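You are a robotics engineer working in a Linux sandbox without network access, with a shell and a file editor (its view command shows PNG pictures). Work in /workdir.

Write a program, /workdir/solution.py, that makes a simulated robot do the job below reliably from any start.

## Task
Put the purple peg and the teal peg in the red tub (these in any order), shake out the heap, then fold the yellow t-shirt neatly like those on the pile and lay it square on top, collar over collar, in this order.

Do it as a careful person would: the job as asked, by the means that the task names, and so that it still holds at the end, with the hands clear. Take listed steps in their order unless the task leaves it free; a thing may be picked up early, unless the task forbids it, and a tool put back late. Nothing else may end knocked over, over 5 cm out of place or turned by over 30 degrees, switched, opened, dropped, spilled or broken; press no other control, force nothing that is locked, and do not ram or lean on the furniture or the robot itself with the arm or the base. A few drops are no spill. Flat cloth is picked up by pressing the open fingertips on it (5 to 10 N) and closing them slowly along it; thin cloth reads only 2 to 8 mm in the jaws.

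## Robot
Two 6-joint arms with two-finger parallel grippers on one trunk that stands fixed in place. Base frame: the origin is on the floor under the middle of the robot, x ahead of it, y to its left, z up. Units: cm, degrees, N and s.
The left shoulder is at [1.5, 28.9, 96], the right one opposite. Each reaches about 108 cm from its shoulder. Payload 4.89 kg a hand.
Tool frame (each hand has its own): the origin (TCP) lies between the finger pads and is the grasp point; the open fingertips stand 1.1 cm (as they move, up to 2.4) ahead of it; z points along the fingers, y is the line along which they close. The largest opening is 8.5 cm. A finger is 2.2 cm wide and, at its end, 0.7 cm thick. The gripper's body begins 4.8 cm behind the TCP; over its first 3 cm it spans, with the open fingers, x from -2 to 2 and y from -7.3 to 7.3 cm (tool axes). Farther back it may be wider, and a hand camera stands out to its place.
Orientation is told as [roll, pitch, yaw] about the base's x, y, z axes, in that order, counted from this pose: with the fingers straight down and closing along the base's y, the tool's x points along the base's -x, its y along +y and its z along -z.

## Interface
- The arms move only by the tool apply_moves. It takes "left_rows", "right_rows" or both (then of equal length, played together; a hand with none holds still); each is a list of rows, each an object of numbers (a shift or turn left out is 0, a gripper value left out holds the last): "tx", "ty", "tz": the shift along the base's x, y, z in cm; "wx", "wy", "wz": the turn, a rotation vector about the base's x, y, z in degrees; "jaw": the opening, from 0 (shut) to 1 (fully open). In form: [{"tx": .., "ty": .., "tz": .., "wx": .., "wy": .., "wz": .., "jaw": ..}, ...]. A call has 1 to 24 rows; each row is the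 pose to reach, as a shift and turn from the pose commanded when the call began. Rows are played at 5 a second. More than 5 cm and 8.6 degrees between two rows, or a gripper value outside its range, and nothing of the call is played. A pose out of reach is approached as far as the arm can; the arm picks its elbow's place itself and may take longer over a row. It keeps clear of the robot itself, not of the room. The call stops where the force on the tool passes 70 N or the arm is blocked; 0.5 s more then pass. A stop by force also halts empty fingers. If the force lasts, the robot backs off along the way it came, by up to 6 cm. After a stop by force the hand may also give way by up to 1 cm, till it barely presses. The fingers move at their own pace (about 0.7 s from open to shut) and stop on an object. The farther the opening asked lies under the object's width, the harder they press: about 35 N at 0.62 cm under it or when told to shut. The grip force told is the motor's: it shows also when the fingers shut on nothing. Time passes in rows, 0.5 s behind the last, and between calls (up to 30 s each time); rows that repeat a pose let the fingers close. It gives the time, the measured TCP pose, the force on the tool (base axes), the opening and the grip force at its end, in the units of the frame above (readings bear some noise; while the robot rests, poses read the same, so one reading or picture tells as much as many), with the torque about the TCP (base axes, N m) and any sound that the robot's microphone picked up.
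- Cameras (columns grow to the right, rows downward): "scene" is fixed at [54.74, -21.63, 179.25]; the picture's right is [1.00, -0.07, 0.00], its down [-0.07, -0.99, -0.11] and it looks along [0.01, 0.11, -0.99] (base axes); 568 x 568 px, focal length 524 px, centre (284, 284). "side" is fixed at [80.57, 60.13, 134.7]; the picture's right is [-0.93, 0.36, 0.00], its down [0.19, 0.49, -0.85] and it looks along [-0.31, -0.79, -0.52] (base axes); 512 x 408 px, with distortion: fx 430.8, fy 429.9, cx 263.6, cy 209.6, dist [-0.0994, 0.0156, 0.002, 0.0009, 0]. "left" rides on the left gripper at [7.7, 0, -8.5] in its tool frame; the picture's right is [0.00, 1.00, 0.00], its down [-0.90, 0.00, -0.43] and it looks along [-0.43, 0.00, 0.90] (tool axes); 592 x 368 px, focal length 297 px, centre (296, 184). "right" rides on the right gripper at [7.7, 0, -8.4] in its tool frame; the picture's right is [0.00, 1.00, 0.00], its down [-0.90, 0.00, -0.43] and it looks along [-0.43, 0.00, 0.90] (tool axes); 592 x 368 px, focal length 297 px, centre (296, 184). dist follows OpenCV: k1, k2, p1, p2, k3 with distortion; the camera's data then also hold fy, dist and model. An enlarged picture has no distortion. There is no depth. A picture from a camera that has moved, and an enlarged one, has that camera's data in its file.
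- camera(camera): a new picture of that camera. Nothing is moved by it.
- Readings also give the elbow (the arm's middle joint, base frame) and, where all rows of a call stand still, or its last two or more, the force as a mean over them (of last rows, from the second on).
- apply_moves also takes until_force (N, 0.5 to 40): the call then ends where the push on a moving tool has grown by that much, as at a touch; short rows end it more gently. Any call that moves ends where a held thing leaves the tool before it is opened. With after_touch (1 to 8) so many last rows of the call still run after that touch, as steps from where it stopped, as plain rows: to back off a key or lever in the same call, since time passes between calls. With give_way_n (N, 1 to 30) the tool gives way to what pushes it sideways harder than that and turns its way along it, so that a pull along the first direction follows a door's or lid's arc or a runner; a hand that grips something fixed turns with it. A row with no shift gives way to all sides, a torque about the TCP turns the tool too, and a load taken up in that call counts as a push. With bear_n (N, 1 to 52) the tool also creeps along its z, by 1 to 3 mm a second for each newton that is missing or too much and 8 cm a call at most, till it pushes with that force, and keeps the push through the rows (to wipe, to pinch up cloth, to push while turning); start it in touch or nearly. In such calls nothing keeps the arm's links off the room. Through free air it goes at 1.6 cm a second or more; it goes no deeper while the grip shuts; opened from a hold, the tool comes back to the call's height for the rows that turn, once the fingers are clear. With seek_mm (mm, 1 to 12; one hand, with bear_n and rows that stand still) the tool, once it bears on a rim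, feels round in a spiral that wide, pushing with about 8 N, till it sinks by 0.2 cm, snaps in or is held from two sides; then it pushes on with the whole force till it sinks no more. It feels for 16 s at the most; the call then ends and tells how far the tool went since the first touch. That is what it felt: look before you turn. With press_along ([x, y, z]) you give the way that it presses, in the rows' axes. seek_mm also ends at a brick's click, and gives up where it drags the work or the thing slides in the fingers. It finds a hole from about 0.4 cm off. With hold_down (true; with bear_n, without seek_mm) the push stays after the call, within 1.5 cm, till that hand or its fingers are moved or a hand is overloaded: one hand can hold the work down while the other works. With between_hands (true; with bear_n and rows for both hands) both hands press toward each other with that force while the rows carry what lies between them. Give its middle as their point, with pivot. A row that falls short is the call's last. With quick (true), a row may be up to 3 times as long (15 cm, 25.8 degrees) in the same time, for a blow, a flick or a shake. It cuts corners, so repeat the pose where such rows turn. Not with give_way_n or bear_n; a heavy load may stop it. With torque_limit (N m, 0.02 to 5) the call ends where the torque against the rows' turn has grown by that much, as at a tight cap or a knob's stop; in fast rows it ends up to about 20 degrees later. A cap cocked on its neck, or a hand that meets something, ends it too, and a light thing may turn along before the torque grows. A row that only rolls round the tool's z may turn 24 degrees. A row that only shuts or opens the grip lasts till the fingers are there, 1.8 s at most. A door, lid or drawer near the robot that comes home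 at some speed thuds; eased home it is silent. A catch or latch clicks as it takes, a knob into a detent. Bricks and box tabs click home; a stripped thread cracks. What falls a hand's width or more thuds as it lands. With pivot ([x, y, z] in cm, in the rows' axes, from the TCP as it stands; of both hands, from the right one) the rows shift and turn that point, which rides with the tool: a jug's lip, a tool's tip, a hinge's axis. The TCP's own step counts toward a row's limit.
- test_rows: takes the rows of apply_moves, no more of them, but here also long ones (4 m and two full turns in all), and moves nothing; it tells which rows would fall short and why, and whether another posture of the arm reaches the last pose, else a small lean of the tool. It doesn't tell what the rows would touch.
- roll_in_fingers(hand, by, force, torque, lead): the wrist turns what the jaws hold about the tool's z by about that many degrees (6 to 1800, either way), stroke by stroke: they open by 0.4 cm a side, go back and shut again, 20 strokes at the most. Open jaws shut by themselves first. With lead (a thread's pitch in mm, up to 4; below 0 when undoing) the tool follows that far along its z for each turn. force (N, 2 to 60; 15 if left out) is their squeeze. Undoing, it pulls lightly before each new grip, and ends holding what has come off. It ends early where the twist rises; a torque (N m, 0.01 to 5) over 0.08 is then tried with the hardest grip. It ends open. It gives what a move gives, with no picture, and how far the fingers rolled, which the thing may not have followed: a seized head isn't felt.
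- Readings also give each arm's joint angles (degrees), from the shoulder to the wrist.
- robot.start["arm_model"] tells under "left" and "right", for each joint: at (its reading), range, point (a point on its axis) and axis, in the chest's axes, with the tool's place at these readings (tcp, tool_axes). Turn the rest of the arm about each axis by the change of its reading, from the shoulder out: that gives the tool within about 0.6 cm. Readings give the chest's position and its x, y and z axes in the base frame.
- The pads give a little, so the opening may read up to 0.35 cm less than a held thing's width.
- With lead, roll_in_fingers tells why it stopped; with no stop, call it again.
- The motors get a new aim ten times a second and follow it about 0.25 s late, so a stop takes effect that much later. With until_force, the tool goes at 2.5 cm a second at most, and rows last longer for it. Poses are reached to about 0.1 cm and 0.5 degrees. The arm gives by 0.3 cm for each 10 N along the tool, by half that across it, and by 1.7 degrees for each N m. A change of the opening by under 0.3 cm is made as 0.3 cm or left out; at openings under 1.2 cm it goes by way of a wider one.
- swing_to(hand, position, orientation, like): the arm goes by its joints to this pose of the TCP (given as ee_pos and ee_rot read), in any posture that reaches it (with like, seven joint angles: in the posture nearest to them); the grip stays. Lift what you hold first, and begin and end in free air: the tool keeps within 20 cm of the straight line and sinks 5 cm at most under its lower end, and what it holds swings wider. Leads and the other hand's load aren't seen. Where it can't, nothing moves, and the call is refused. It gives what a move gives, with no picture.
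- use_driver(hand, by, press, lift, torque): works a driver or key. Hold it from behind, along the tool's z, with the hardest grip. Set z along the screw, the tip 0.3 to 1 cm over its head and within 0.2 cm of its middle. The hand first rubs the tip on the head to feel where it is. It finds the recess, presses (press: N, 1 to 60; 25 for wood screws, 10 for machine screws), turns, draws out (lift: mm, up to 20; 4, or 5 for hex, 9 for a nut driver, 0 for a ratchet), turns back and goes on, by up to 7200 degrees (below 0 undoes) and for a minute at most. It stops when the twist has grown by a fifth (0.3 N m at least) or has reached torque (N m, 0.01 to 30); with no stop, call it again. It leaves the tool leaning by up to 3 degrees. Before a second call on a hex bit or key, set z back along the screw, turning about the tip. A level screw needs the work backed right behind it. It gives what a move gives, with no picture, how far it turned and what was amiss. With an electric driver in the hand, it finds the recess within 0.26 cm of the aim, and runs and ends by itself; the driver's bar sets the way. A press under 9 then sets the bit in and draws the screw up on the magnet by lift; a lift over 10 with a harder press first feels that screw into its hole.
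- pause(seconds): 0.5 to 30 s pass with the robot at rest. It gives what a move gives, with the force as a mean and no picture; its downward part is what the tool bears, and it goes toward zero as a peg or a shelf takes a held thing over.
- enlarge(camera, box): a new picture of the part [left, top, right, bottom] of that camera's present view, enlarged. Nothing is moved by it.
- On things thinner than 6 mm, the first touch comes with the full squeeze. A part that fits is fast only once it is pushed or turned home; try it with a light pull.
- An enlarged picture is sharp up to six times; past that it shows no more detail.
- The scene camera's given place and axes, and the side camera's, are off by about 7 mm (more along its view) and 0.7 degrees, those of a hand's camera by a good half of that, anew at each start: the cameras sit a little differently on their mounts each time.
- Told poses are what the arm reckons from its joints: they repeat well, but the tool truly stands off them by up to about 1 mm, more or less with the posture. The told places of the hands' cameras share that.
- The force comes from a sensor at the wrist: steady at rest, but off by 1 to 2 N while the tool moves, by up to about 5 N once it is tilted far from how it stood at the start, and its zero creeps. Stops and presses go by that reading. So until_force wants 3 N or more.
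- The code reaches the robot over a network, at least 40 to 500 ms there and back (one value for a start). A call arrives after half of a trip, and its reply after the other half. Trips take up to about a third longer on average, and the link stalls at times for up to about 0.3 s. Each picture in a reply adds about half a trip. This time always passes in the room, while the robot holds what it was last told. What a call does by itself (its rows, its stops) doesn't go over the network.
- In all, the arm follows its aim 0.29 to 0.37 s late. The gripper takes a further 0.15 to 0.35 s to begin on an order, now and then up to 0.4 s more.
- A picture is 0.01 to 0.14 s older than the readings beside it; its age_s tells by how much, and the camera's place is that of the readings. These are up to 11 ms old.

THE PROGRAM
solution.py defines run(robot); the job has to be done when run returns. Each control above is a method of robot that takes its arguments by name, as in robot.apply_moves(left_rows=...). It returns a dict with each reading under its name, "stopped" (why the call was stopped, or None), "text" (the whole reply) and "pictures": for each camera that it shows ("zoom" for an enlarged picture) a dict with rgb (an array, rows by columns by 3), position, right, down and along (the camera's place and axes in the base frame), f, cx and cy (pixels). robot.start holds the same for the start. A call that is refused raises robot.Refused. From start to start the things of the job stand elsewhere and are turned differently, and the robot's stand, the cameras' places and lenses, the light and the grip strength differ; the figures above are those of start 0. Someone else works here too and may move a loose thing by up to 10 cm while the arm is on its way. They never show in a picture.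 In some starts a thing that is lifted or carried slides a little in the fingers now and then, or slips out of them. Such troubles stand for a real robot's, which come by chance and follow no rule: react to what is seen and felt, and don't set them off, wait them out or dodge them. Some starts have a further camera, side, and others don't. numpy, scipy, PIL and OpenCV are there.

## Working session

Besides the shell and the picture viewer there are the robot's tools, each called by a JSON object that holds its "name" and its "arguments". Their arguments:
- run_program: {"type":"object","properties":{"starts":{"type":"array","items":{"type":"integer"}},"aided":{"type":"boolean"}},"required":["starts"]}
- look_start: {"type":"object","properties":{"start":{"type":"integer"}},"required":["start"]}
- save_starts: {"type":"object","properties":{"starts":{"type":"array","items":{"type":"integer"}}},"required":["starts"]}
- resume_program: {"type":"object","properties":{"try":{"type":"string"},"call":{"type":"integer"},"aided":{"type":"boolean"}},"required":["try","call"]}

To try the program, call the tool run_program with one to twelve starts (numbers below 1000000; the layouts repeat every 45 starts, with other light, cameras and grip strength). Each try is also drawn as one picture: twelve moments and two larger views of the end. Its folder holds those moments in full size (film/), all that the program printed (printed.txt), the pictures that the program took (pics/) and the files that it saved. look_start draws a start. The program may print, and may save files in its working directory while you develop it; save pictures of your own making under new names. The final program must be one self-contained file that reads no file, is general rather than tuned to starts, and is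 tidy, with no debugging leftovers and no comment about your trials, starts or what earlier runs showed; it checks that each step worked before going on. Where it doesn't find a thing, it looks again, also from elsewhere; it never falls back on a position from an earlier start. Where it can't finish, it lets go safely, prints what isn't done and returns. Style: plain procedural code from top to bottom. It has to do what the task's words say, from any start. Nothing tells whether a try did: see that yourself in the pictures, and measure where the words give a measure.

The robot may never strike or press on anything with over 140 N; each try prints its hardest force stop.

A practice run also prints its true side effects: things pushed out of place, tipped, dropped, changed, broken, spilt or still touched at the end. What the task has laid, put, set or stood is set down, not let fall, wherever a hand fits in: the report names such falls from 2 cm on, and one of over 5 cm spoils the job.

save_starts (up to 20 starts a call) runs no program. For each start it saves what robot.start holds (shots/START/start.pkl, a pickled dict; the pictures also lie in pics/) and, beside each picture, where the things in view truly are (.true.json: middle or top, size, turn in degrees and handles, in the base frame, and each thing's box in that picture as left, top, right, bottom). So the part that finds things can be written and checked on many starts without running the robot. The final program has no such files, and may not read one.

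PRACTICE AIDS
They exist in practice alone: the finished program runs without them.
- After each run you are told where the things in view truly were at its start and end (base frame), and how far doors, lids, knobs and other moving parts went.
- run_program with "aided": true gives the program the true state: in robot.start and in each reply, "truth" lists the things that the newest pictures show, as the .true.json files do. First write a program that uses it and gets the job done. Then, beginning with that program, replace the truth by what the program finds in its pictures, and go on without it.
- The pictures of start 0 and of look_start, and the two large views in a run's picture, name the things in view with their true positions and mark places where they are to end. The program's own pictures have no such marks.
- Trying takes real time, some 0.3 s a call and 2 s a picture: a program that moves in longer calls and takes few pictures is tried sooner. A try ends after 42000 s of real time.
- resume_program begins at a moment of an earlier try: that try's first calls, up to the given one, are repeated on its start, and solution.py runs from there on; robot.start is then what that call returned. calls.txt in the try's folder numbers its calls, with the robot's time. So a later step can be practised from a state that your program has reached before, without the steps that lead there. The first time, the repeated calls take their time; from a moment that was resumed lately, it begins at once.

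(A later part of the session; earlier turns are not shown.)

View /workdir/pics/m0.png

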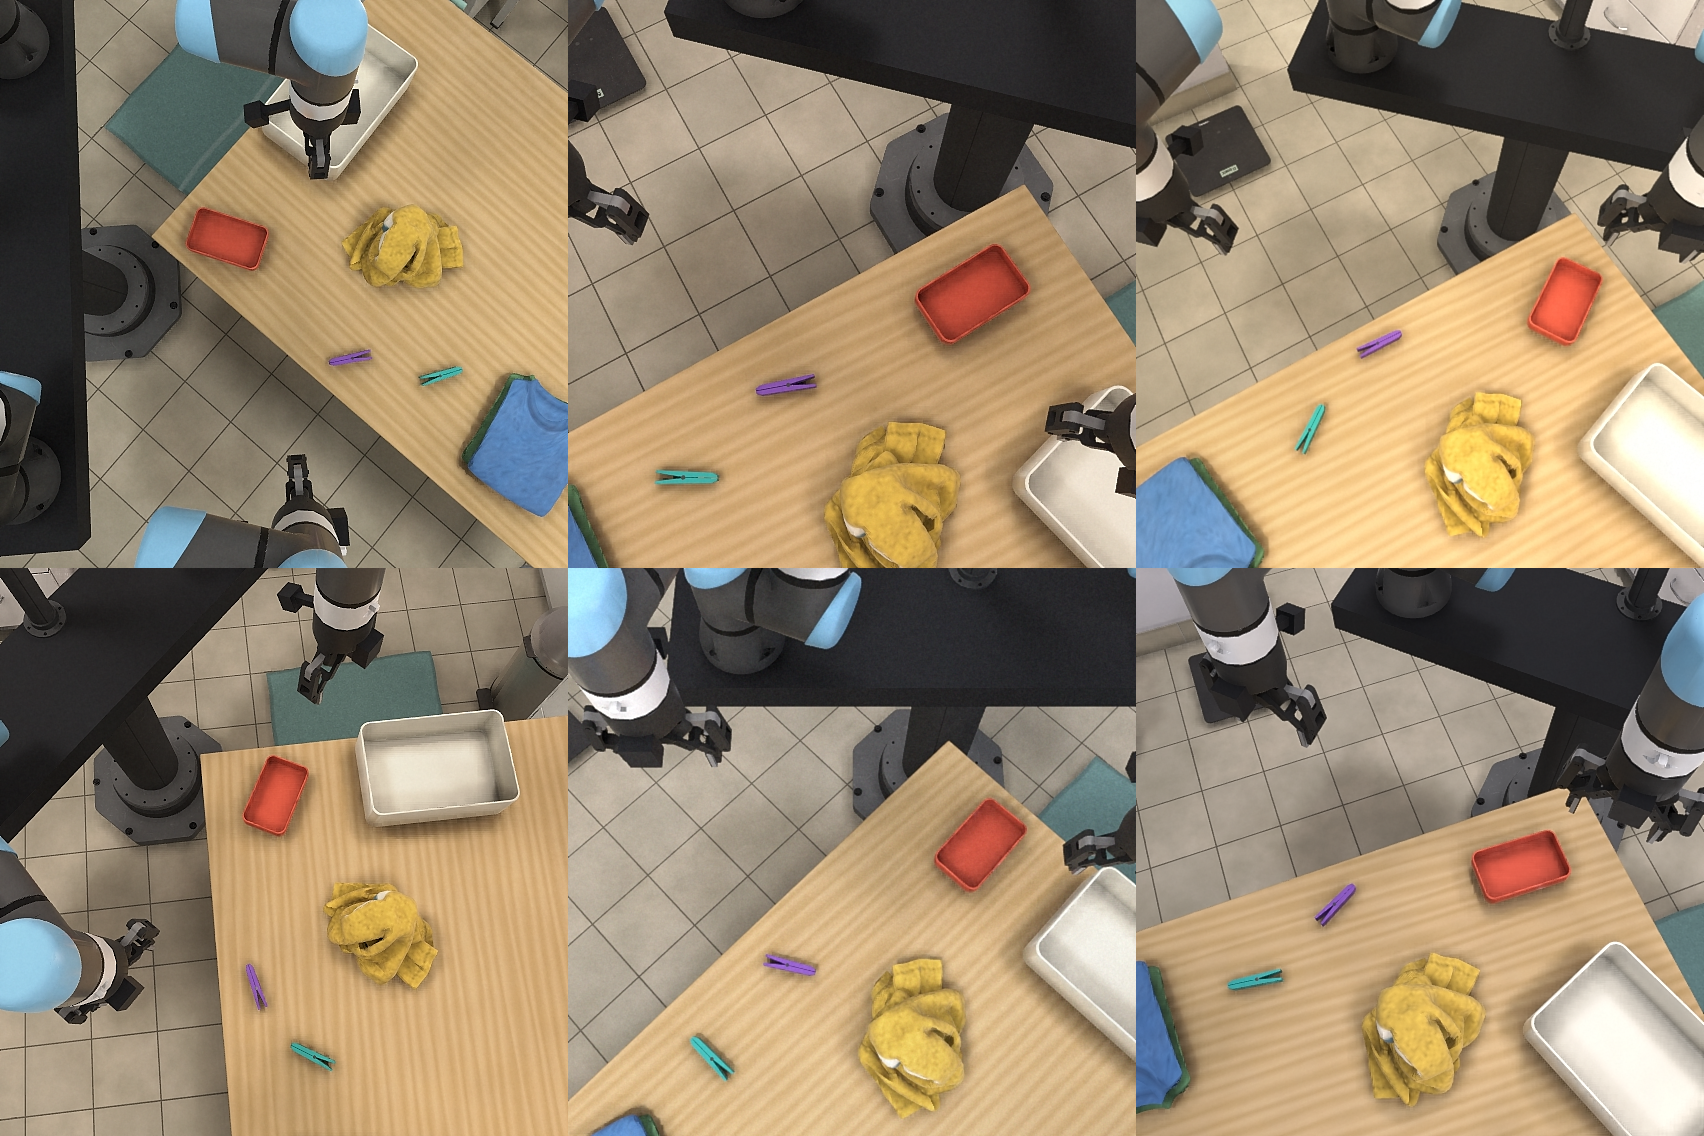

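View /workdir/pics/m6.png

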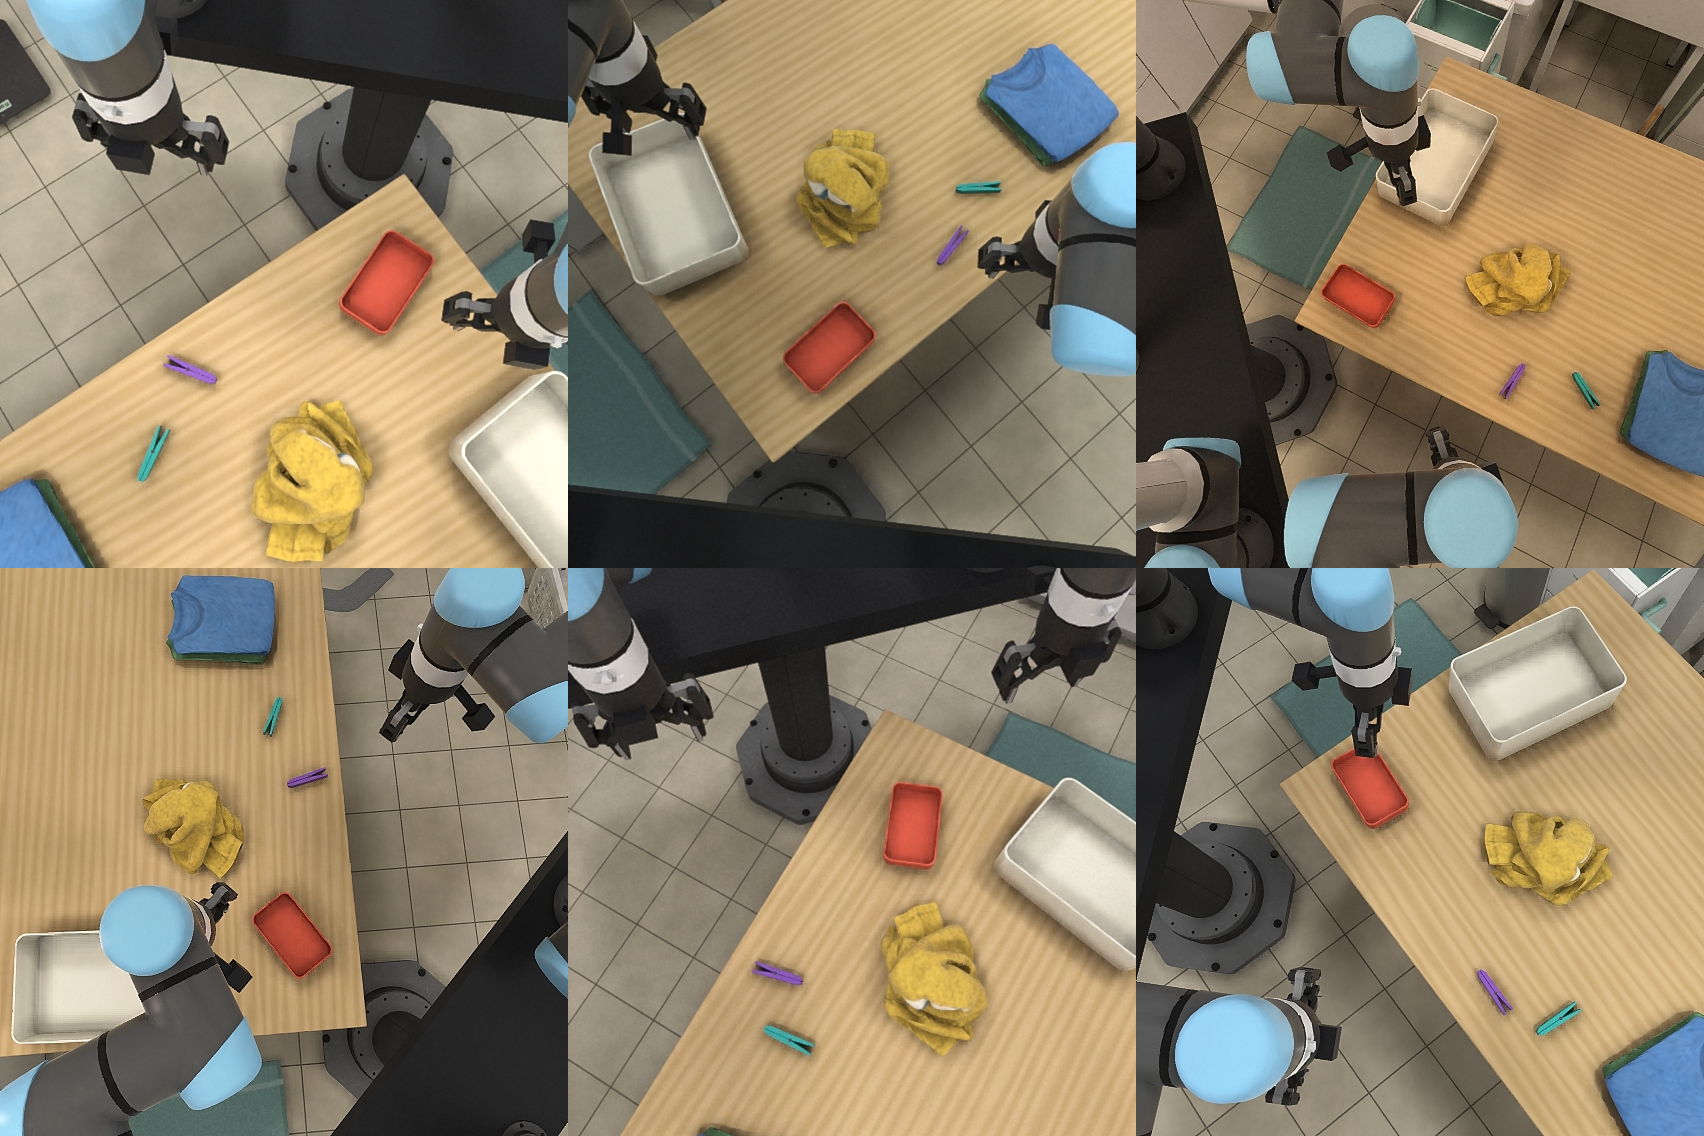

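View /workdir/pics/m12.png

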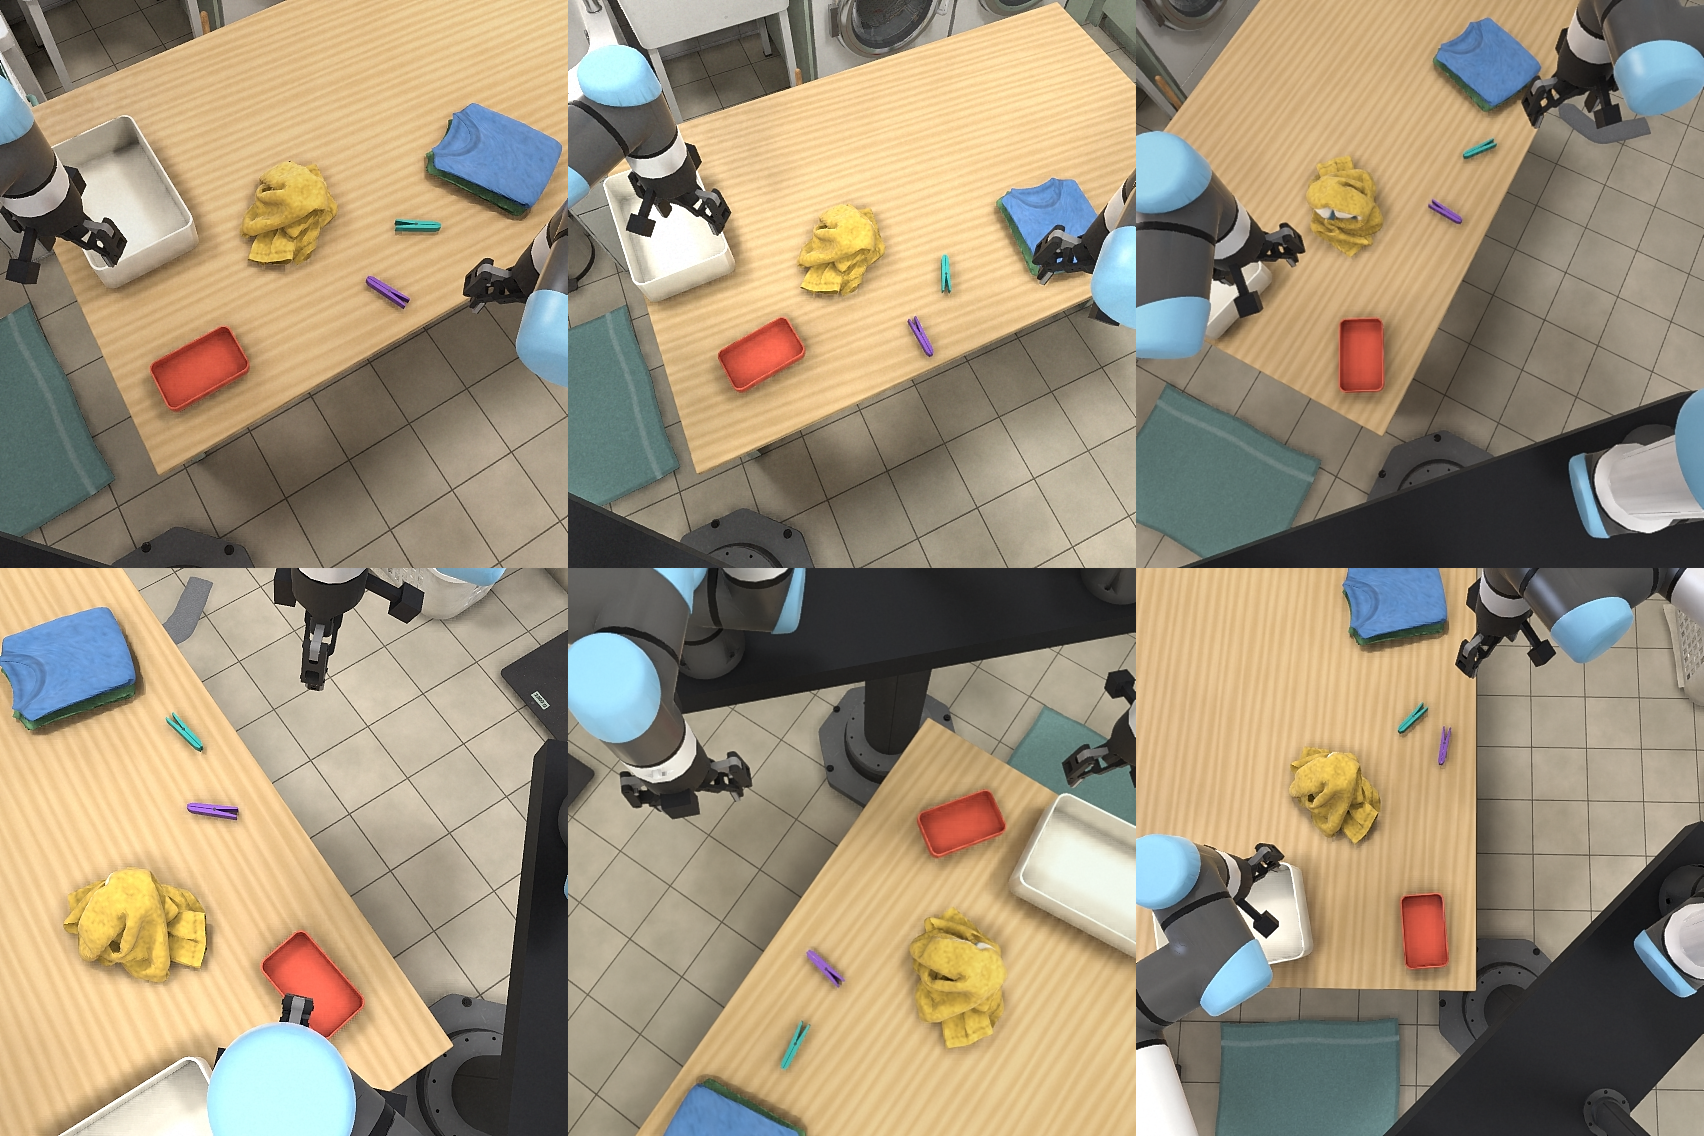

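```bash
cd /workdir; cat > tab.py <<'E'
import json,pickle,glob,sys
import numpy as np
for s in range(20):
    d=pickle.load(open(f'shots/{s}/start.pkl','rb'))
    th={}
    for f in glob.glob(f'shots/{s}/pics/*.true.json'):
        for t in json.load(open(f))['things']:
            if 'top' in t: continue
            th[t['name']]=t
    print('==',s,list(d['pictures']),'L',d['left_ee_pos'],d['left_ee_rot'],'R',d['right_ee_pos'],d['right_ee_rot'],'chest',d['chest position'])
    p=d['pictures']['scene']; print('   cam',p['position'],p['along'],p['f'])
    for n,t in sorted(th.items()):
        t=dict(t); t.pop('box',None); t.pop('name')
        if 'peg' in n or 'tub' in n or 'basket' in n: print('  ',n,t['centre'],t['yaw'],t['size'],end=';')
        else: print('\n  ',n,t)
E
python3 tab.py
```

```text
== 0 ['scene', 'right', 'left', 'side'] L [62.21, 8.55, 102.88] [0.0, 0.0, 0.0] R [56.06, -43.66, 103.2] [0.0, 0.0, 0.0] chest [0.0, 0.0, 96.0]
   cam [ 54.74 -21.63 179.25] [ 0.0075  0.1128 -0.9936] 524.4
   purple peg [68.5, -25.4, 74.8] 7.0 [8.4, 1.8, 1.6];   red tub [46.1, 0.0, 75.5] -22.0 [15.0, 9.0, 3.0];   small washing basket [70.2, 26.7, 78.2] -132.0 [28.0, 19.0, 8.5];   teal peg [85.9, -29.9, 74.8] -168.0 [8.4, 1.8, 1.6];
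   yellow t-shirt {'centre': [80.9, -4.1, 77.2], 'corners': [[70.1, -7.6, 74.4], [92.5, -9.0, 74.8], [91.0, -0.2, 74.2], [68.9, -2.0, 74.4]], 'top_z': 85.1, 'own_corners': [[75.6, -10.0, 74.1], [80.1, -4.3, 74.1], [91.3, -7.5, 74.1], [71.6, -2.5, 74.1]], 'lies_open': 0.2, 'neck': [88.4, 0.3, 74.5]}
== 1 ['scene', 'right', 'left', 'side'] L [66.02, 15.63, 102.54] [0.0, 0.0, 0.0] R [59.21, -40.51, 107.63] [0.0, -0.1, 0.0] chest [0.01, 0.01, 96.0]
   cam [ 77.08  -8.02 175.57] [-0.2632 -0.0703 -0.9622] 704.8
   purple peg [66.5, -20.6, 74.8] 116.0 [8.4, 1.8, 1.6];   red tub [46.7, 1.6, 75.5] -43.0 [15.0, 9.0, 3.0];   small washing basket [70.2, 28.9, 78.2] -121.0 [28.0, 19.0, 8.5];   teal peg [81.9, -29.9, 74.8] -75.0 [8.4, 1.8, 1.6];
   yellow t-shirt {'centre': [78.2, -2.3, 77.2], 'corners': [[68.1, -6.1, 74.2], [90.2, -4.3, 74.4], [89.0, 1.2, 74.4], [66.6, 2.7, 74.8]], 'top_z': 85.1, 'own_corners': [[83.5, 3.6, 74.1], [79.0, -2.1, 74.1], [67.8, 1.2, 74.1], [87.5, -3.8, 74.1]], 'lies_open': 0.21, 'neck': [70.7, -6.6, 74.5]}
== 2 ['scene', 'right', 'left', 'side'] L [54.5, 13.12, 108.81] [0.0, 0.0, 0.0] R [67.39, -43.54, 106.05] [0.0, 0.0, 0.1] chest [-0.01, -0.0, 96.01]
   cam [ 91.36  -6.92 172.19] [-0.3685 -0.0981 -0.9244] 558.6
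   purple peg [66.6, -20.3, 74.8] -48.0 [8.4, 1.8, 1.6];   red tub [50.4, 10.1, 75.5] -13.0 [15.0, 9.0, 3.0];   small washing basket [74.2, 32.7, 78.2] -119.0 [28.0, 19.0, 8.5];   teal peg [83.8, -27.2, 74.8] -8.0 [8.4, 1.8, 1.6];
   yellow t-shirt {'centre': [81.8, 1.2, 77.2], 'corners': [[71.7, -2.6, 74.2], [93.8, -0.8, 74.4], [92.5, 4.8, 74.4], [70.1, 6.2, 74.8]], 'top_z': 85.1, 'own_corners': [[87.0, 7.2, 74.1], [82.5, 1.4, 74.1], [71.3, 4.7, 74.1], [91.1, -0.3, 74.1]], 'lies_open': 0.21, 'neck': [74.2, -3.1, 74.5]}
== 3 ['scene', 'right', 'left', 'side'] L [54.65, 12.69, 106.67] [-0.1, 0.0, 0.1] R [58.52, -38.69, 103.48] [0.0, 0.0, 0.0] chest [-0.01, -0.0, 96.0]
   cam [ 76.5  -26.16 176.78] [-0.1415  0.1773 -0.9739] 531.7
   purple peg [72.6, -30.4, 74.8] -32.0 [8.4, 1.8, 1.6];   red tub [52.5, 0.8, 75.5] -73.0 [15.0, 9.0, 3.0];   small washing basket [73.9, 23.7, 78.2] -135.0 [28.0, 19.0, 8.5];   teal peg [88.3, -33.4, 74.8] 13.0 [8.4, 1.8, 1.6];
   yellow t-shirt {'centre': [84.4, -7.6, 77.2], 'corners': [[73.7, -11.1, 74.4], [96.1, -12.6, 74.8], [94.5, -3.8, 74.2], [72.4, -5.6, 74.4]], 'top_z': 85.1, 'own_corners': [[79.2, -13.5, 74.1], [83.6, -7.8, 74.1], [94.8, -11.1, 74.1], [75.1, -6.1, 74.1]], 'lies_open': 0.2, 'neck': [91.9, -3.3, 74.5]}
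== 4 ['scene', 'right', 'left', 'side'] L [55.31, 9.02, 104.81] [0.0, 0.0, 0.0] R [44.04, -42.88, 110.91] [-0.1, -0.1, 0.0] chest [0.0, 0.0, 95.99]
   cam [ 75.41 -22.05 176.93] [-0.2832  0.0011 -0.959 ] 628.8
   purple peg [64.0, -32.4, 74.8] -104.0 [8.4, 1.8, 1.6];   red tub [43.8, -0.8, 75.5] -42.0 [15.0, 9.0, 3.0];   small washing basket [65.1, 21.1, 78.2] -134.0 [28.0, 19.0, 8.5];   teal peg [77.9, -44.2, 74.8] 47.0 [8.4, 1.8, 1.6];
   yellow t-shirt {'centre': [74.7, -12.9, 77.2], 'corners': [[64.6, -16.7, 74.2], [86.7, -14.9, 74.4], [85.4, -9.4, 74.4], [63.0, -8.0, 74.8]], 'top_z': 85.1, 'own_corners': [[79.9, -7.0, 74.1], [75.5, -12.7, 74.1], [64.3, -9.4, 74.1], [84.0, -14.5, 74.1]], 'lies_open': 0.21, 'neck': [67.2, -17.2, 74.5]}
== 5 ['scene', 'right', 'left', 'side'] L [55.67, 6.4, 109.19] [0.0, 0.0, 0.0] R [59.72, -35.76, 107.63] [0.1, -0.1, 0.0] chest [0.0, -0.0, 96.01]
   cam [ 92.66  -1.12 171.2 ] [-0.3597 -0.1711 -0.9173] 607.6
   purple peg [69.6, -26.7, 74.8] -17.0 [8.4, 1.8, 1.6];   red tub [51.1, -1.4, 75.5] -47.0 [15.0, 9.0, 3.0];   small washing basket [73.1, 24.4, 78.2] -114.0 [28.0, 19.0, 8.5];   teal peg [86.2, -32.4, 74.8] 127.0 [8.4, 1.8, 1.6];
   yellow t-shirt {'centre': [81.8, -5.8, 77.2], 'corners': [[71.7, -9.7, 74.2], [93.8, -7.9, 74.4], [92.5, -2.3, 74.4], [70.1, -0.9, 74.8]], 'top_z': 85.1, 'own_corners': [[87.0, 0.1, 74.1], [82.5, -5.6, 74.1], [71.3, -2.4, 74.1], [91.1, -7.4, 74.1]], 'lies_open': 0.21, 'neck': [74.2, -10.2, 74.5]}
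== 6 ['scene', 'right', 'left', 'side'] L [58.68, 12.57, 100.78] [0.0, 0.0, 0.0] R [48.77, -27.6, 110.04] [0.2, 0.1, 0.0] chest [0.01, -0.01, 95.99]
   cam [ 73.79  -9.3  175.13] [-0.2053 -0.0385 -0.9779] 650.8
   purple peg [68.7, -25.4, 74.8] -101.0 [8.4, 1.8, 1.6];   red tub [49.7, 1.8, 75.5] -24.0 [15.0, 9.0, 3.0];   small washing basket [75.1, 30.9, 78.2] -132.0 [28.0, 19.0, 8.5];   teal peg [81.9, -28.3, 74.8] 168.0 [8.4, 1.8, 1.6];
   yellow t-shirt {'centre': [80.9, -4.1, 77.2], 'corners': [[70.1, -7.6, 74.4], [92.5, -9.0, 74.8], [91.0, -0.2, 74.2], [68.9, -2.0, 74.4]], 'top_z': 85.1, 'own_corners': [[75.6, -10.0, 74.1], [80.1, -4.3, 74.1], [91.3, -7.5, 74.1], [71.6, -2.5, 74.1]], 'lies_open': 0.2, 'neck': [88.4, 0.3, 74.5]}
== 7 ['scene', 'right', 'left', 'side'] L [67.1, 19.91, 104.07] [-0.1, 0.0, 0.0] R [52.83, -31.61, 100.5] [0.0, 0.0, 0.0] chest [-0.01, -0.01, 96.0]
   cam [ 30.11 -10.21 173.7 ] [ 0.2449  0.0244 -0.9692] 567.1
   purple peg [64.5, -25.1, 74.8] -31.0 [8.4, 1.8, 1.6];   red tub [43.5, -5.2, 75.5] -40.0 [15.0, 9.0, 3.0];   small washing basket [65.8, 26.3, 78.2] -150.0 [28.0, 19.0, 8.5];   teal peg [76.5, -29.4, 74.8] -81.0 [8.4, 1.8, 1.6];
   yellow t-shirt {'centre': [73.8, -4.1, 77.2], 'corners': [[63.1, -7.6, 74.4], [85.5, -9.0, 74.8], [83.9, -0.2, 74.2], [61.8, -2.0, 74.4]], 'top_z': 85.1, 'own_corners': [[68.6, -10.0, 74.1], [73.0, -4.3, 74.1], [84.2, -7.5, 74.1], [64.5, -2.5, 74.1]], 'lies_open': 0.2, 'neck': [81.3, 0.3, 74.5]}
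== 8 ['scene', 'right', 'left', 'side'] L [55.58, 7.25, 108.39] [0.0, 0.0, 0.0] R [48.19, -39.94, 109.22] [0.0, -0.1, 0.1] chest [0.01, -0.0, 96.01]
   cam [ 46.73 -31.32 179.72] [ 0.0917  0.2594 -0.9614] 480.6
   purple peg [68.4, -29.6, 74.8] -144.0 [8.4, 1.8, 1.6];   red tub [42.4, -1.0, 75.5] -50.0 [15.0, 9.0, 3.0];   small washing basket [70.2, 24.9, 78.2] -137.0 [28.0, 19.0, 8.5];   teal peg [82.3, -36.5, 74.8] -79.0 [8.4, 1.8, 1.6];
   yellow t-shirt {'centre': [78.2, -9.4, 77.2], 'corners': [[68.1, -13.2, 74.2], [90.2, -11.4, 74.4], [89.0, -5.8, 74.4], [66.6, -4.4, 74.8]], 'top_z': 85.1, 'own_corners': [[83.5, -3.4, 74.1], [79.0, -9.2, 74.1], [67.8, -5.9, 74.1], [87.5, -10.9, 74.1]], 'lies_open': 0.21, 'neck': [70.7, -13.7, 74.5]}
== 9 ['scene', 'right', 'left', 'side'] L [55.64, 6.76, 103.89] [-0.1, 0.0, 0.0] R [53.34, -38.15, 102.96] [0.0, -0.1, 0.1] chest [0.01, 0.01, 96.01]
   cam [ 46.64   0.42 175.71] [ 0.1043 -0.1219 -0.9871] 518.6
   purple peg [63.3, -27.7, 74.8] -121.0 [8.4, 1.8, 1.6];   red tub [45.4, -1.8, 75.5] -11.0 [15.0, 9.0, 3.0];   small washing basket [66.4, 27.8, 78.2] -137.0 [28.0, 19.0, 8.5];   teal peg [77.2, -33.4, 74.8] 112.0 [8.4, 1.8, 1.6];
   yellow t-shirt {'centre': [74.7, -5.8, 77.2], 'corners': [[64.6, -9.7, 74.2], [86.7, -7.9, 74.4], [85.4, -2.3, 74.4], [63.0, -0.9, 74.8]], 'top_z': 85.1, 'own_corners': [[79.9, 0.1, 74.1], [75.5, -5.6, 74.1], [64.3, -2.4, 74.1], [84.0, -7.4, 74.1]], 'lies_open': 0.21, 'neck': [67.2, -10.2, 74.5]}
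== 10 ['scene', 'right', 'left', 'side'] L [55.89, 26.07, 105.67] [0.0, 0.0, 0.0] R [51.13, -22.97, 107.42] [0.0, 0.0, 0.0] chest [-0.0, 0.01, 96.0]
   cam [ 92.23  -9.26 168.85] [-0.3383  0.0954 -0.9362] 569.4
   purple peg [78.0, -19.0, 74.8] -123.0 [8.4, 1.8, 1.6];   red tub [59.4, 10.1, 75.5] -24.0 [15.0, 9.0, 3.0];   small washing basket [77.0, 36.1, 78.2] -147.0 [28.0, 19.0, 8.5];   teal peg [88.2, -19.8, 74.8] 51.0 [8.4, 1.8, 1.6];
   yellow t-shirt {'centre': [85.3, 4.8, 77.2], 'corners': [[75.2, 0.9, 74.2], [97.3, 2.8, 74.4], [96.0, 8.3, 74.4], [73.6, 9.7, 74.8]], 'top_z': 85.1, 'own_corners': [[90.5, 10.7, 74.1], [86.1, 5.0, 74.1], [74.9, 8.2, 74.1], [94.6, 3.2, 74.1]], 'lies_open': 0.21, 'neck': [77.8, 0.4, 74.5]}
== 11 ['scene', 'right', 'left', 'side'] L [54.24, 14.26, 101.07] [0.0, -0.1, 0.0] R [52.43, -28.81, 102.97] [0.0, 0.0, 0.0] chest [0.0, 0.01, 96.0]
   cam [ 65.83 -24.01 176.59] [-0.0349  0.2469 -0.9684] 575.0
   purple peg [77.9, -20.0, 74.8] -48.0 [8.4, 1.8, 1.6];   red tub [51.4, 14.1, 75.5] -51.0 [15.0, 9.0, 3.0];   small washing basket [79.6, 37.5, 78.2] -146.0 [28.0, 19.0, 8.5];   teal peg [89.1, -23.2, 74.8] 39.0 [8.4, 1.8, 1.6];
   yellow t-shirt {'centre': [85.3, 4.8, 77.2], 'corners': [[75.2, 0.9, 74.2], [97.3, 2.8, 74.4], [96.0, 8.3, 74.4], [73.6, 9.7, 74.8]], 'top_z': 85.1, 'own_corners': [[90.5, 10.7, 74.1], [86.1, 5.0, 74.1], [74.9, 8.2, 74.1], [94.6, 3.2, 74.1]], 'lies_open': 0.21, 'neck': [77.8, 0.4, 74.5]}
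== 12 ['scene', 'right', 'left', 'side'] L [53.7, 15.82, 101.62] [-0.1, 0.1, -0.1] R [58.66, -40.4, 104.39] [0.0, 0.0, 0.0] chest [-0.01, 0.0, 95.99]
   cam [ 27.02 -20.24 172.25] [ 0.3802  0.1067 -0.9187] 593.4
   purple peg [70.6, -26.5, 74.8] -110.0 [8.4, 1.8, 1.6];   red tub [48.4, 0.8, 75.5] -45.0 [15.0, 9.0, 3.0];   small washing basket [74.1, 24.9, 78.2] -134.0 [28.0, 19.0, 8.5];   teal peg [85.1, -29.5, 74.8] 102.0 [8.4, 1.8, 1.6];
   yellow t-shirt {'centre': [81.8, -5.8, 77.2], 'corners': [[71.7, -9.7, 74.2], [93.8, -7.9, 74.4], [92.5, -2.3, 74.4], [70.1, -0.9, 74.8]], 'top_z': 85.1, 'own_corners': [[87.0, 0.1, 74.1], [82.5, -5.6, 74.1], [71.3, -2.4, 74.1], [91.1, -7.4, 74.1]], 'lies_open': 0.21, 'neck': [74.2, -10.2, 74.5]}
== 13 ['scene', 'right', 'left', 'side'] L [60.84, 16.25, 101.66] [0.0, 0.0, 0.0] R [65.06, -40.69, 110.99] [-0.2, 0.0, 0.0] chest [0.03, -0.0, 95.99]
   cam [ 28.48 -23.07 169.92] [ 0.3969  0.1505 -0.9055] 510.1
   purple peg [65.2, -23.8, 74.8] 45.0 [8.4, 1.8, 1.6];   red tub [50.7, 3.7, 75.5] -37.0 [15.0, 9.0, 3.0];   small washing basket [68.9, 33.2, 78.2] -134.0 [28.0, 19.0, 8.5];   teal peg [80.3, -24.3, 74.8] -161.0 [8.4, 1.8, 1.6];
   yellow t-shirt {'centre': [78.2, -2.3, 77.2], 'corners': [[68.1, -6.1, 74.2], [90.2, -4.3, 74.4], [89.0, 1.2, 74.4], [66.6, 2.7, 74.8]], 'top_z': 85.1, 'own_corners': [[83.5, 3.6, 74.1], [79.0, -2.1, 74.1], [67.8, 1.2, 74.1], [87.5, -3.8, 74.1]], 'lies_open': 0.21, 'neck': [70.7, -6.6, 74.5]}
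== 14 ['scene', 'right', 'left', 'side'] L [54.6, 12.74, 109.81] [0.1, 0.0, 0.0] R [64.63, -38.24, 110.46] [0.0, 0.0, 0.1] chest [0.01, 0.01, 96.01]
   cam [ 27.46  -2.94 175.25] [ 0.2625 -0.0872 -0.961 ] 489.6
   purple peg [68.8, -22.0, 74.8] 38.0 [8.4, 1.8, 1.6];   red tub [43.7, 4.9, 75.5] -16.0 [15.0, 9.0, 3.0];   small washing basket [72.7, 33.4, 78.2] -148.0 [28.0, 19.0, 8.5];   teal peg [81.5, -34.7, 74.8] -82.0 [8.4, 1.8, 1.6];
   yellow t-shirt {'centre': [77.3, -0.5, 77.2], 'corners': [[66.6, -4.1, 74.4], [89.0, -5.5, 74.8], [87.4, 3.3, 74.2], [65.3, 1.5, 74.4]], 'top_z': 85.1, 'own_corners': [[72.1, -6.5, 74.1], [76.5, -0.7, 74.1], [87.8, -4.0, 74.1], [68.0, 1.0, 74.1]], 'lies_open': 0.2, 'neck': [84.9, 3.8, 74.5]}
== 15 ['scene', 'right', 'left', 'side'] L [47.24, 3.76, 110.5] [0.0, 0.1, 0.1] R [52.8, -43.56, 109.54] [0.0, 0.0, 0.0] chest [-0.0, 0.01, 95.99]
   cam [ 47.42   1.93 175.5 ] [ 0.0624 -0.2929 -0.9541] 639.9
   purple peg [67.6, -33.5, 74.8] -176.0 [8.4, 1.8, 1.6];   red tub [45.9, -9.1, 75.5] -37.0 [15.0, 9.0, 3.0];   small washing basket [63.4, 20.3, 78.2] -136.0 [28.0, 19.0, 8.5];   teal peg [75.7, -46.5, 74.8] -35.0 [8.4, 1.8, 1.6];
   yellow t-shirt {'centre': [74.7, -12.9, 77.2], 'corners': [[64.6, -16.7, 74.2], [86.7, -14.9, 74.4], [85.4, -9.4, 74.4], [63.0, -8.0, 74.8]], 'top_z': 85.1, 'own_corners': [[79.9, -7.0, 74.1], [75.5, -12.7, 74.1], [64.3, -9.4, 74.1], [84.0, -14.5, 74.1]], 'lies_open': 0.21, 'neck': [67.2, -17.2, 74.5]}
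== 16 ['scene', 'right', 'left', 'side'] L [54.23, 14.13, 103.29] [0.0, 0.0, 0.0] R [49.07, -41.07, 108.43] [0.1, 0.1, -0.1] chest [0.0, 0.0, 96.02]
   cam [ 76.93 -25.97 176.86] [-0.246   0.0519 -0.9679] 563.8
   purple peg [71.6, -30.7, 74.8] 36.0 [8.4, 1.8, 1.6];   red tub [50.5, -0.7, 75.5] -81.0 [15.0, 9.0, 3.0];   small washing basket [65.8, 21.2, 78.2] -130.0 [28.0, 19.0, 8.5];   teal peg [83.6, -38.2, 74.8] 142.0 [8.4, 1.8, 1.6];
   yellow t-shirt {'centre': [77.3, -7.6, 77.2], 'corners': [[66.6, -11.1, 74.4], [89.0, -12.6, 74.8], [87.4, -3.8, 74.2], [65.3, -5.6, 74.4]], 'top_z': 85.1, 'own_corners': [[72.1, -13.5, 74.1], [76.5, -7.8, 74.1], [87.8, -11.1, 74.1], [68.0, -6.1, 74.1]], 'lies_open': 0.2, 'neck': [84.9, -3.3, 74.5]}
== 17 ['scene', 'right', 'left', 'side'] L [64.58, 15.59, 100.79] [0.0, -0.1, 0.0] R [65.29, -38.19, 103.5] [0.0, -0.1, 0.0] chest [-0.0, -0.02, 95.99]
   cam [ 43.45   0.18 177.64] [ 0.0907 -0.0893 -0.9919] 488.3

   folded blue t-shirt {'centre': [97.6, -45.6, 77.1], 'size': [18.9, 22.9, 2.1], 'yaw': -33.0, 'tilt': 0, 'foot_top_z': [76.1, 78.2]}

   folded green t-shirt {'centre': [97.5, -44.0, 75.0], 'size': [18.9, 22.9, 2.1], 'yaw': -36.0, 'tilt': 0, 'foot_top_z': [73.8, 76.2]}
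   purple peg [65.5, -29.8, 74.8] -54.0 [8.4, 1.8, 1.6];   red tub [39.8, 1.1, 75.5] -39.0 [15.0, 9.0, 3.0];   small washing basket [67.7, 27.4, 78.2] -123.0 [28.0, 19.0, 8.5];   teal peg [74.8, -29.1, 74.8] -88.0 [8.4, 1.8, 1.6];
   yellow t-shirt {'centre': [74.7, -5.8, 77.2], 'corners': [[64.6, -9.7, 74.2], [86.7, -7.9, 74.4], [85.4, -2.3, 74.4], [63.0, -0.9, 74.8]], 'top_z': 85.1, 'own_corners': [[79.9, 0.1, 74.1], [75.5, -5.6, 74.1], [64.3, -2.4, 74.1], [84.0, -7.4, 74.1]], 'lies_open': 0.21, 'neck': [67.2, -10.2, 74.5]}
== 18 ['scene', 'right', 'left', 'side'] L [54.96, 10.98, 108.37] [0.0, 0.0, 0.0] R [57.26, -30.42, 110.1] [0.0, 0.0, 0.1] chest [0.0, -0.02, 95.99]
   cam [ 48.58 -16.46 180.2 ] [ 0.0581  0.1213 -0.9909] 464.5
   purple peg [71.0, -27.7, 74.8] 12.0 [8.4, 1.8, 1.6];   red tub [43.6, 8.6, 75.5] -41.0 [15.0, 9.0, 3.0];   small washing basket [70.1, 28.2, 78.2] -117.0 [28.0, 19.0, 8.5];   teal peg [81.1, -33.3, 74.8] -106.0 [8.4, 1.8, 1.6];
   yellow t-shirt {'centre': [78.2, -2.3, 77.2], 'corners': [[68.1, -6.1, 74.2], [90.2, -4.3, 74.4], [89.0, 1.2, 74.4], [66.6, 2.7, 74.8]], 'top_z': 85.1, 'own_corners': [[83.5, 3.6, 74.1], [79.0, -2.1, 74.1], [67.8, 1.2, 74.1], [87.5, -3.8, 74.1]], 'lies_open': 0.21, 'neck': [70.7, -6.6, 74.5]}
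== 19 ['scene', 'right', 'left', 'side'] L [47.34, 3.93, 110.74] [0.0, 0.0, 0.1] R [61.23, -45.23, 100.62] [-0.1, 0.0, 0.0] chest [-0.02, -0.0, 96.0]
   cam [ 80.59  -4.89 173.72] [-0.3025 -0.1497 -0.9413] 579.1

   folded blue t-shirt {'centre': [96.4, -47.1, 77.1], 'size': [18.9, 22.9, 2.1], 'yaw': -47.0, 'tilt': 0, 'foot_top_z': [76.1, 78.2]}

   folded green t-shirt {'centre': [97.1, -46.3, 75.0], 'size': [18.9, 22.9, 2.1], 'yaw': -49.0, 'tilt': 0, 'foot_top_z': [73.8, 76.2]}
   purple peg [64.4, -28.0, 74.8] 173.0 [8.4, 1.8, 1.6];   red tub [43.2, -3.8, 75.5] -52.0 [15.0, 9.0, 3.0];   teal peg [79.3, -36.1, 74.8] 69.0 [8.4, 1.8, 1.6];
   yellow t-shirt {'centre': [74.7, -5.8, 77.2], 'corners': [[64.6, -9.7, 74.2], [86.7, -7.9, 74.4], [85.4, -2.3, 74.4], [63.0, -0.9, 74.8]], 'top_z': 85.1, 'own_corners': [[79.9, 0.1, 74.1], [75.5, -5.6, 74.1], [64.3, -2.4, 74.1], [84.0, -7.4, 74.1]], 'lies_open': 0.21, 'neck': [67.2, -10.2, 74.5]}
```

```bash
cd /workdir; cat > solution.py <<'E'
import numpy as np, os, sys, time, pickle
def run(robot):
    print(os.getcwd(), os.listdir('.'), sys.version)
    print([a for a in dir(robot) if not a.startswith('_')])
    t=time.time()
    r=robot.enlarge(camera='scene', box=[330,175,475,320]); print(r['text'], time.time()-t)
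    print({k:v for k,v in r['pictures']['zoom'].items() if k!='rgb'}, r['pictures']['zoom']['rgb'].shape)
    r=robot.enlarge(camera='scene', box=[418,360,568,520]); print(r['text'], time.time()-t)
    r=robot.enlarge(camera='left', box=[130,150,290,310]); print(r['text'], time.time()-t)
    r=robot.camera(camera='left'); print(r['text'], time.time()-t, list(r))
    rows=[dict(tx=30*(i+1)/10, tz=5*(i+1)/10, wy=-20*(i+1)/10) for i in range(10)]
    r=robot.test_rows(right_rows=rows); print(r['text'], time.time()-t, list(r))
    r=robot.apply_moves(right_rows=rows); print(r['text'], time.time()-t, list(r), list(r['pictures']))
    print(r.get('truth'))
    r=robot.camera(camera='right'); print(r['text'], time.time()-t, list(r))
    print(r.get('truth'))
    r=robot.pause(seconds=1); print(r['text'], time.time()-t, list(r))
E
```

```text
(no output)
```

{"name": "run_program", "arguments": {"starts": [0], "aided": true}}

```text
start 0: the program ran to its end; ended at 5 s after 8 calls; force stops 0; side effects: none; picture: runs/002_start0/film.png
truly, at the start (base frame, cm): purple peg middle [68.5, -25.4, 74.8], turned 7.0 degrees; red tub top [46.1, 0.0, 74.4], turned 158.0 degrees; teal peg middle [85.9, -29.9, 74.8], turned -168.0 degrees; yellow t-shirt middle [80.9, -4.1, 77.2], its own corners (two of the hem, then the upper outer ends) [[75.6, -10.0, 74.1], [80.1, -4.3, 74.1], [91.3, -7.5, 74.1], [71.6, -2.5, 74.1]], the middle of its top edge [88.4, 0.3, 74.5], 20% lying open; small washing basket middle [70.2, 26.7, 78.2], turned -132.0 degrees; red tub middle [46.1, 0.0, 75.5], turned -22.0 degrees
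truly, at the end (base frame, cm): purple peg middle [68.5, -25.4, 74.8], turned 7.0 degrees; red tub top [46.1, 0.0, 74.4], turned 158.0 degrees; teal peg middle [85.9, -29.9, 74.8], turned -168.0 degrees; yellow t-shirt middle [80.9, -4.1, 77.2], its own corners (two of the hem, then the upper outer ends) [[75.6, -10.0, 74.1], [80.1, -4.3, 74.1], [91.3, -7.5, 74.1], [71.6, -2.5, 74.1]], the middle of its top edge [88.4, 0.3, 74.5], 20% lying open; small washing basket middle [70.2, 26.7, 78.2], turned -132.0 degrees; red tub middle [46.1, 0.0, 75.5], turned -22.0 degrees; folded blue t-shirt middle [101.1, -43.8, 77.1], turned -37.0 degrees; folded green t-shirt middle [101.3, -42.3, 75.0], turned -40.0 degrees
op_z': [73.8, 76.2]}]
taken 11.573040008544922 ['stopped', 'text', 'taken', 'truth', 'pictures']
[{'name': 'purple peg', 'centre': [68.5, -25.4, 74.8], 'size': [8.4, 1.8, 1.6], 'yaw': 7.0, 'tilt': 0, 'foot_top_z': [74.0, 75.6]}, {'name': 'red tub', 'top': [46.1, 0.0, 74.4], 'size': [14.0, 8.0], 'yaw': 158.0}, {'name': 'teal peg', 'centre': [85.9, -29.9, 74.8], 'size': [8.4, 1.8, 1.6], 'yaw': -168.0, 'tilt': 0, 'foot_top_z': [74.0, 75.6]}, {'name': 'yellow t-shirt', 'centre': [80.9, -4.1, 77.2], 'corners': [[70.1, -7.6, 74.4], [92.5, -9.0, 74.8], [91.0, -0.2, 74.2], [68.9, -2.0, 74.4]], 'top_z': 85.1, 'own_corners': [[75.6, -10.0, 74.1], [80.1, -4.3, 74.1], [91.3, -7.5, 74.1], [71.6, -2.5, 74.1]], 'lies_open': 0.2, 'neck': [88.4, 0.3, 74.5]}, {'name': 'small washing basket', 'centre': [70.2, 26.7, 78.2], 'size': [28.0, 19.0, 8.5], 'yaw': -132.0, 'tilt': 0, 'foot_top_z': [74.0, 82.5]}, {'name': 'red tub', 'centre': [46.1, 0.0, 75.5], 'size': [15.0, 9.0, 3.0], 'yaw': -22.0, 'tilt': 0, 'foot_top_z': [74.0, 77.0]}, {'name': 'folded blue t-shirt', 'centre': [101.1, -43.8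, 77.1], 'size': [18.9, 22.9, 2.1], 'yaw': -37.0, 'tilt': 0, 'foot_top_z': [76.1, 78.2]}, {'name': 'folded green t-shirt', 'centre': [101.3, -42.3, 75.0], 'size': [18.9, 22.9, 2.1], 'yaw': -40.0, 'tilt': 0, 'foot_top_z': [73.8, 76.2]}]
clock: 4.7
left_ee_pos: [62.21, 8.54, 102.88]
left_ee_rot: [0.0, 0.0, 0.0]
left_contact_force: [0.3, 0.1, 0.2]
left_mean force: [0.35, 0.02, 0.03]
left_wrist_torque: [-0.02, 0.02, 0.0]
left_width: 8.53
left_finger_force: 0.0
left_joint angles: [18.9, 21.7, 0.0, 80.7, 102.4, 90.0, 18.9]
left_elbow: [20.69, 36.18, 135.48]
right_ee_pos: [86.03, -43.66, 108.18]
right_ee_rot: [-0.2, -19.9, 0.0]
right_contact_force: [0.2, -0.4, -0.4]
right_mean force: [0.2, -0.32, -0.58]
right_wrist_torque: [0.02, -0.02, 0.0]
right_width: 8.53
right_finger_force: 0.1
right_joint angles: [-12.0, 31.5, 0.0, 65.2, 116.3, 86.1, -11.3]
right_elbow: [27.88, -45.89, 132.18]
chest position: [0.0, 0.0, 96.0]
chest axes: [[1.0, 0.0, 0.0], [0.0, 1.0, 0.0], [0.0, 0.0, 1.0]] 15.17568039894104 ['stopped', 'text', 'clock', 'left_ee_pos', 'left_ee_rot', 'left_contact_force', 'left_mean force', 'left_wrist_torque', 'left_width', 'left_finger_force', 'left_joint angles', 'left_elbow', 'right_ee_pos', 'right_ee_rot', 'right_contact_force', 'right_mean force', 'right_wrist_torque', 'right_width', 'right_finger_force', 'right_joint angles', 'right_elbow', 'chest position', 'chest axes', 'truth', 'pictures']
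```

```bash
cd /workdir; ls -R runs/002_start0; cat runs/002_start0/calls.txt; cut -c1-330 runs/002_start0/printed.txt | head -50
```

```text
runs/002_start0:
calls.txt
film
film.png
pics
printed.txt
solution.py

runs/002_start0/film:
00_0s.png
01_0s.png
02_0s.png
03_0s.png
04_0s.png
05_0s.png
06_5s.png
07_5s.png
08_5s.png
09_5s.png
10_5s.png
11_5s.png

runs/002_start0/pics:
000_left.json
000_left.png
000_right.json
000_right.png
000_scene.json
000_scene.png
000_side.json
000_side.png
001_zoom.json
001_zoom.png
002_zoom.json
002_zoom.png
003_zoom.json
003_zoom.png
004_left.json
004_left.png
007_right.json
007_right.png
1 0.1 s enlarge
2 0.1 s enlarge
3 0.2 s enlarge
4 0.3 s camera
5 0.4 s test_rows
6 3.1 s apply_moves
7 3.1 s camera
8 4.7 s pause
/workdir/runs/002_start0 ['.link', 'solution.py', 'printed.txt', 'pics'] 3.13.15 (main, Aug  5 2026, 12:25:43) [GCC 15.3.0]
['Refused', 'start']
3.92 times; it has an f, cx and cy of its own 1.1362197399139404
{'position': array([ 54.74, -21.63, 179.25]), 'right': array([ 0.9978, -0.066 ,  0.    ]), 'down': array([-0.0656, -0.9914, -0.1131]), 'along': array([ 0.0075,  0.1128, -0.9936]), 'f': 2054.3, 'cx': -180.2, 'cy': 427.0, 'age_s': 0.102} (568, 568, 3)
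3.55 times; it has an f, cx and cy of its own 1.8970913887023926
2.30 times; it has an f, cx and cy of its own 2.675201892852783
taken 3.38649320602417 ['stopped', 'text', 'taken', 'truth', 'pictures']
every row is in reach 3.7120048999786377 ['stopped', 'text', 'every row is in reach', 'truth', 'pictures']
clock: 3.1
left_ee_pos: [62.21, 8.55, 102.88]
left_ee_rot: [0.0, 0.0, 0.0]
left_contact_force: [0.2, 0.3, -0.2]
left_wrist_torque: [-0.04, 0.01, 0.0]
left_width: 8.53
left_finger_force: 0.1
left_joint angles: [19.0, 21.7, 0.0, 80.7, 102.4, 90.0, 18.9]
left_elbow: [20.69, 36.18, 135.48]
right_ee_pos: [86.03, -43.65, 108.23]
right_ee_rot: [-0.2, -19.8, 0.0]
right_contact_force: [-0.1, -0.3, -0.4]
right_wrist_torque: [0.02, -0.05, 0.01]
right_width: 8.53
right_finger_force: 0.1
right_joint angles: [-12.0, 31.6, 0.0, 65.1, 116.1, 86.2, -11.3]
right_elbow: [27.88, -45.89, 132.18]
right joints allow a turn about the tool's z of: [180.0, -160.0]
chest position: [0.0, 0.0, 96.0]
chest axes: [[1.0, 0.0001, 0.0], [-0.0001, 1.0, 0.0], [0.0, 0.0, 1.0]] 10.120977640151978 ['stopped', 'text', 'clock', 'left_ee_pos', 'left_ee_rot', 'left_contact_force', 'left_wrist_torque', 'left_width', 'left_finger_force', 'left_joint angles', 'left_elbow', 'right_ee_pos', 'right_ee_rot', 'right_contact_force', 'right_wrist_
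[{'name': 'purple peg', 'centre': [68.5, -25.4, 74.8], 'size': [8.4, 1.8, 1.6], 'yaw': 7.0, 'tilt': 0, 'foot_top_z': [74.0, 75.6]}, {'name': 'red tub', 'top': [46.1, 0.0, 74.4], 'size': [14.0, 8.0], 'yaw': 158.0}, {'name': 'teal peg', 'centre': [85.9, -29.9, 74.8], 'size': [8.4, 1.8, 1.6], 'yaw': -168.0, 'tilt': 0, 'foot_top_z':
taken 11.573040008544922 ['stopped', 'text', 'taken', 'truth', 'pictures']
[{'name': 'purple peg', 'centre': [68.5, -25.4, 74.8], 'size': [8.4, 1.8, 1.6], 'yaw': 7.0, 'tilt': 0, 'foot_top_z': [74.0, 75.6]}, {'name': 'red tub', 'top': [46.1, 0.0, 74.4], 'size': [14.0, 8.0], 'yaw': 158.0}, {'name': 'teal peg', 'centre': [85.9, -29.9, 74.8], 'size': [8.4, 1.8, 1.6], 'yaw': -168.0, 'tilt': 0, 'foot_top_z':
clock: 4.7
left_ee_pos: [62.21, 8.54, 102.88]
left_ee_rot: [0.0, 0.0, 0.0]
left_contact_force: [0.3, 0.1, 0.2]
left_mean force: [0.35, 0.02, 0.03]
left_wrist_torque: [-0.02, 0.02, 0.0]
left_width: 8.53
left_finger_force: 0.0
left_joint angles: [18.9, 21.7, 0.0, 80.7, 102.4, 90.0, 18.9]
left_elbow: [20.69, 36.18, 135.48]
right_ee_pos: [86.03, -43.66, 108.18]
right_ee_rot: [-0.2, -19.9, 0.0]
right_contact_force: [0.2, -0.4, -0.4]
right_mean force: [0.2, -0.32, -0.58]
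right_wrist_torque: [0.02, -0.02, 0.0]
right_width: 8.53
right_finger_force: 0.1
right_joint angles: [-12.0, 31.5, 0.0, 65.2, 116.3, 86.1, -11.3]
right_elbow: [27.88, -45.89, 132.18]
```

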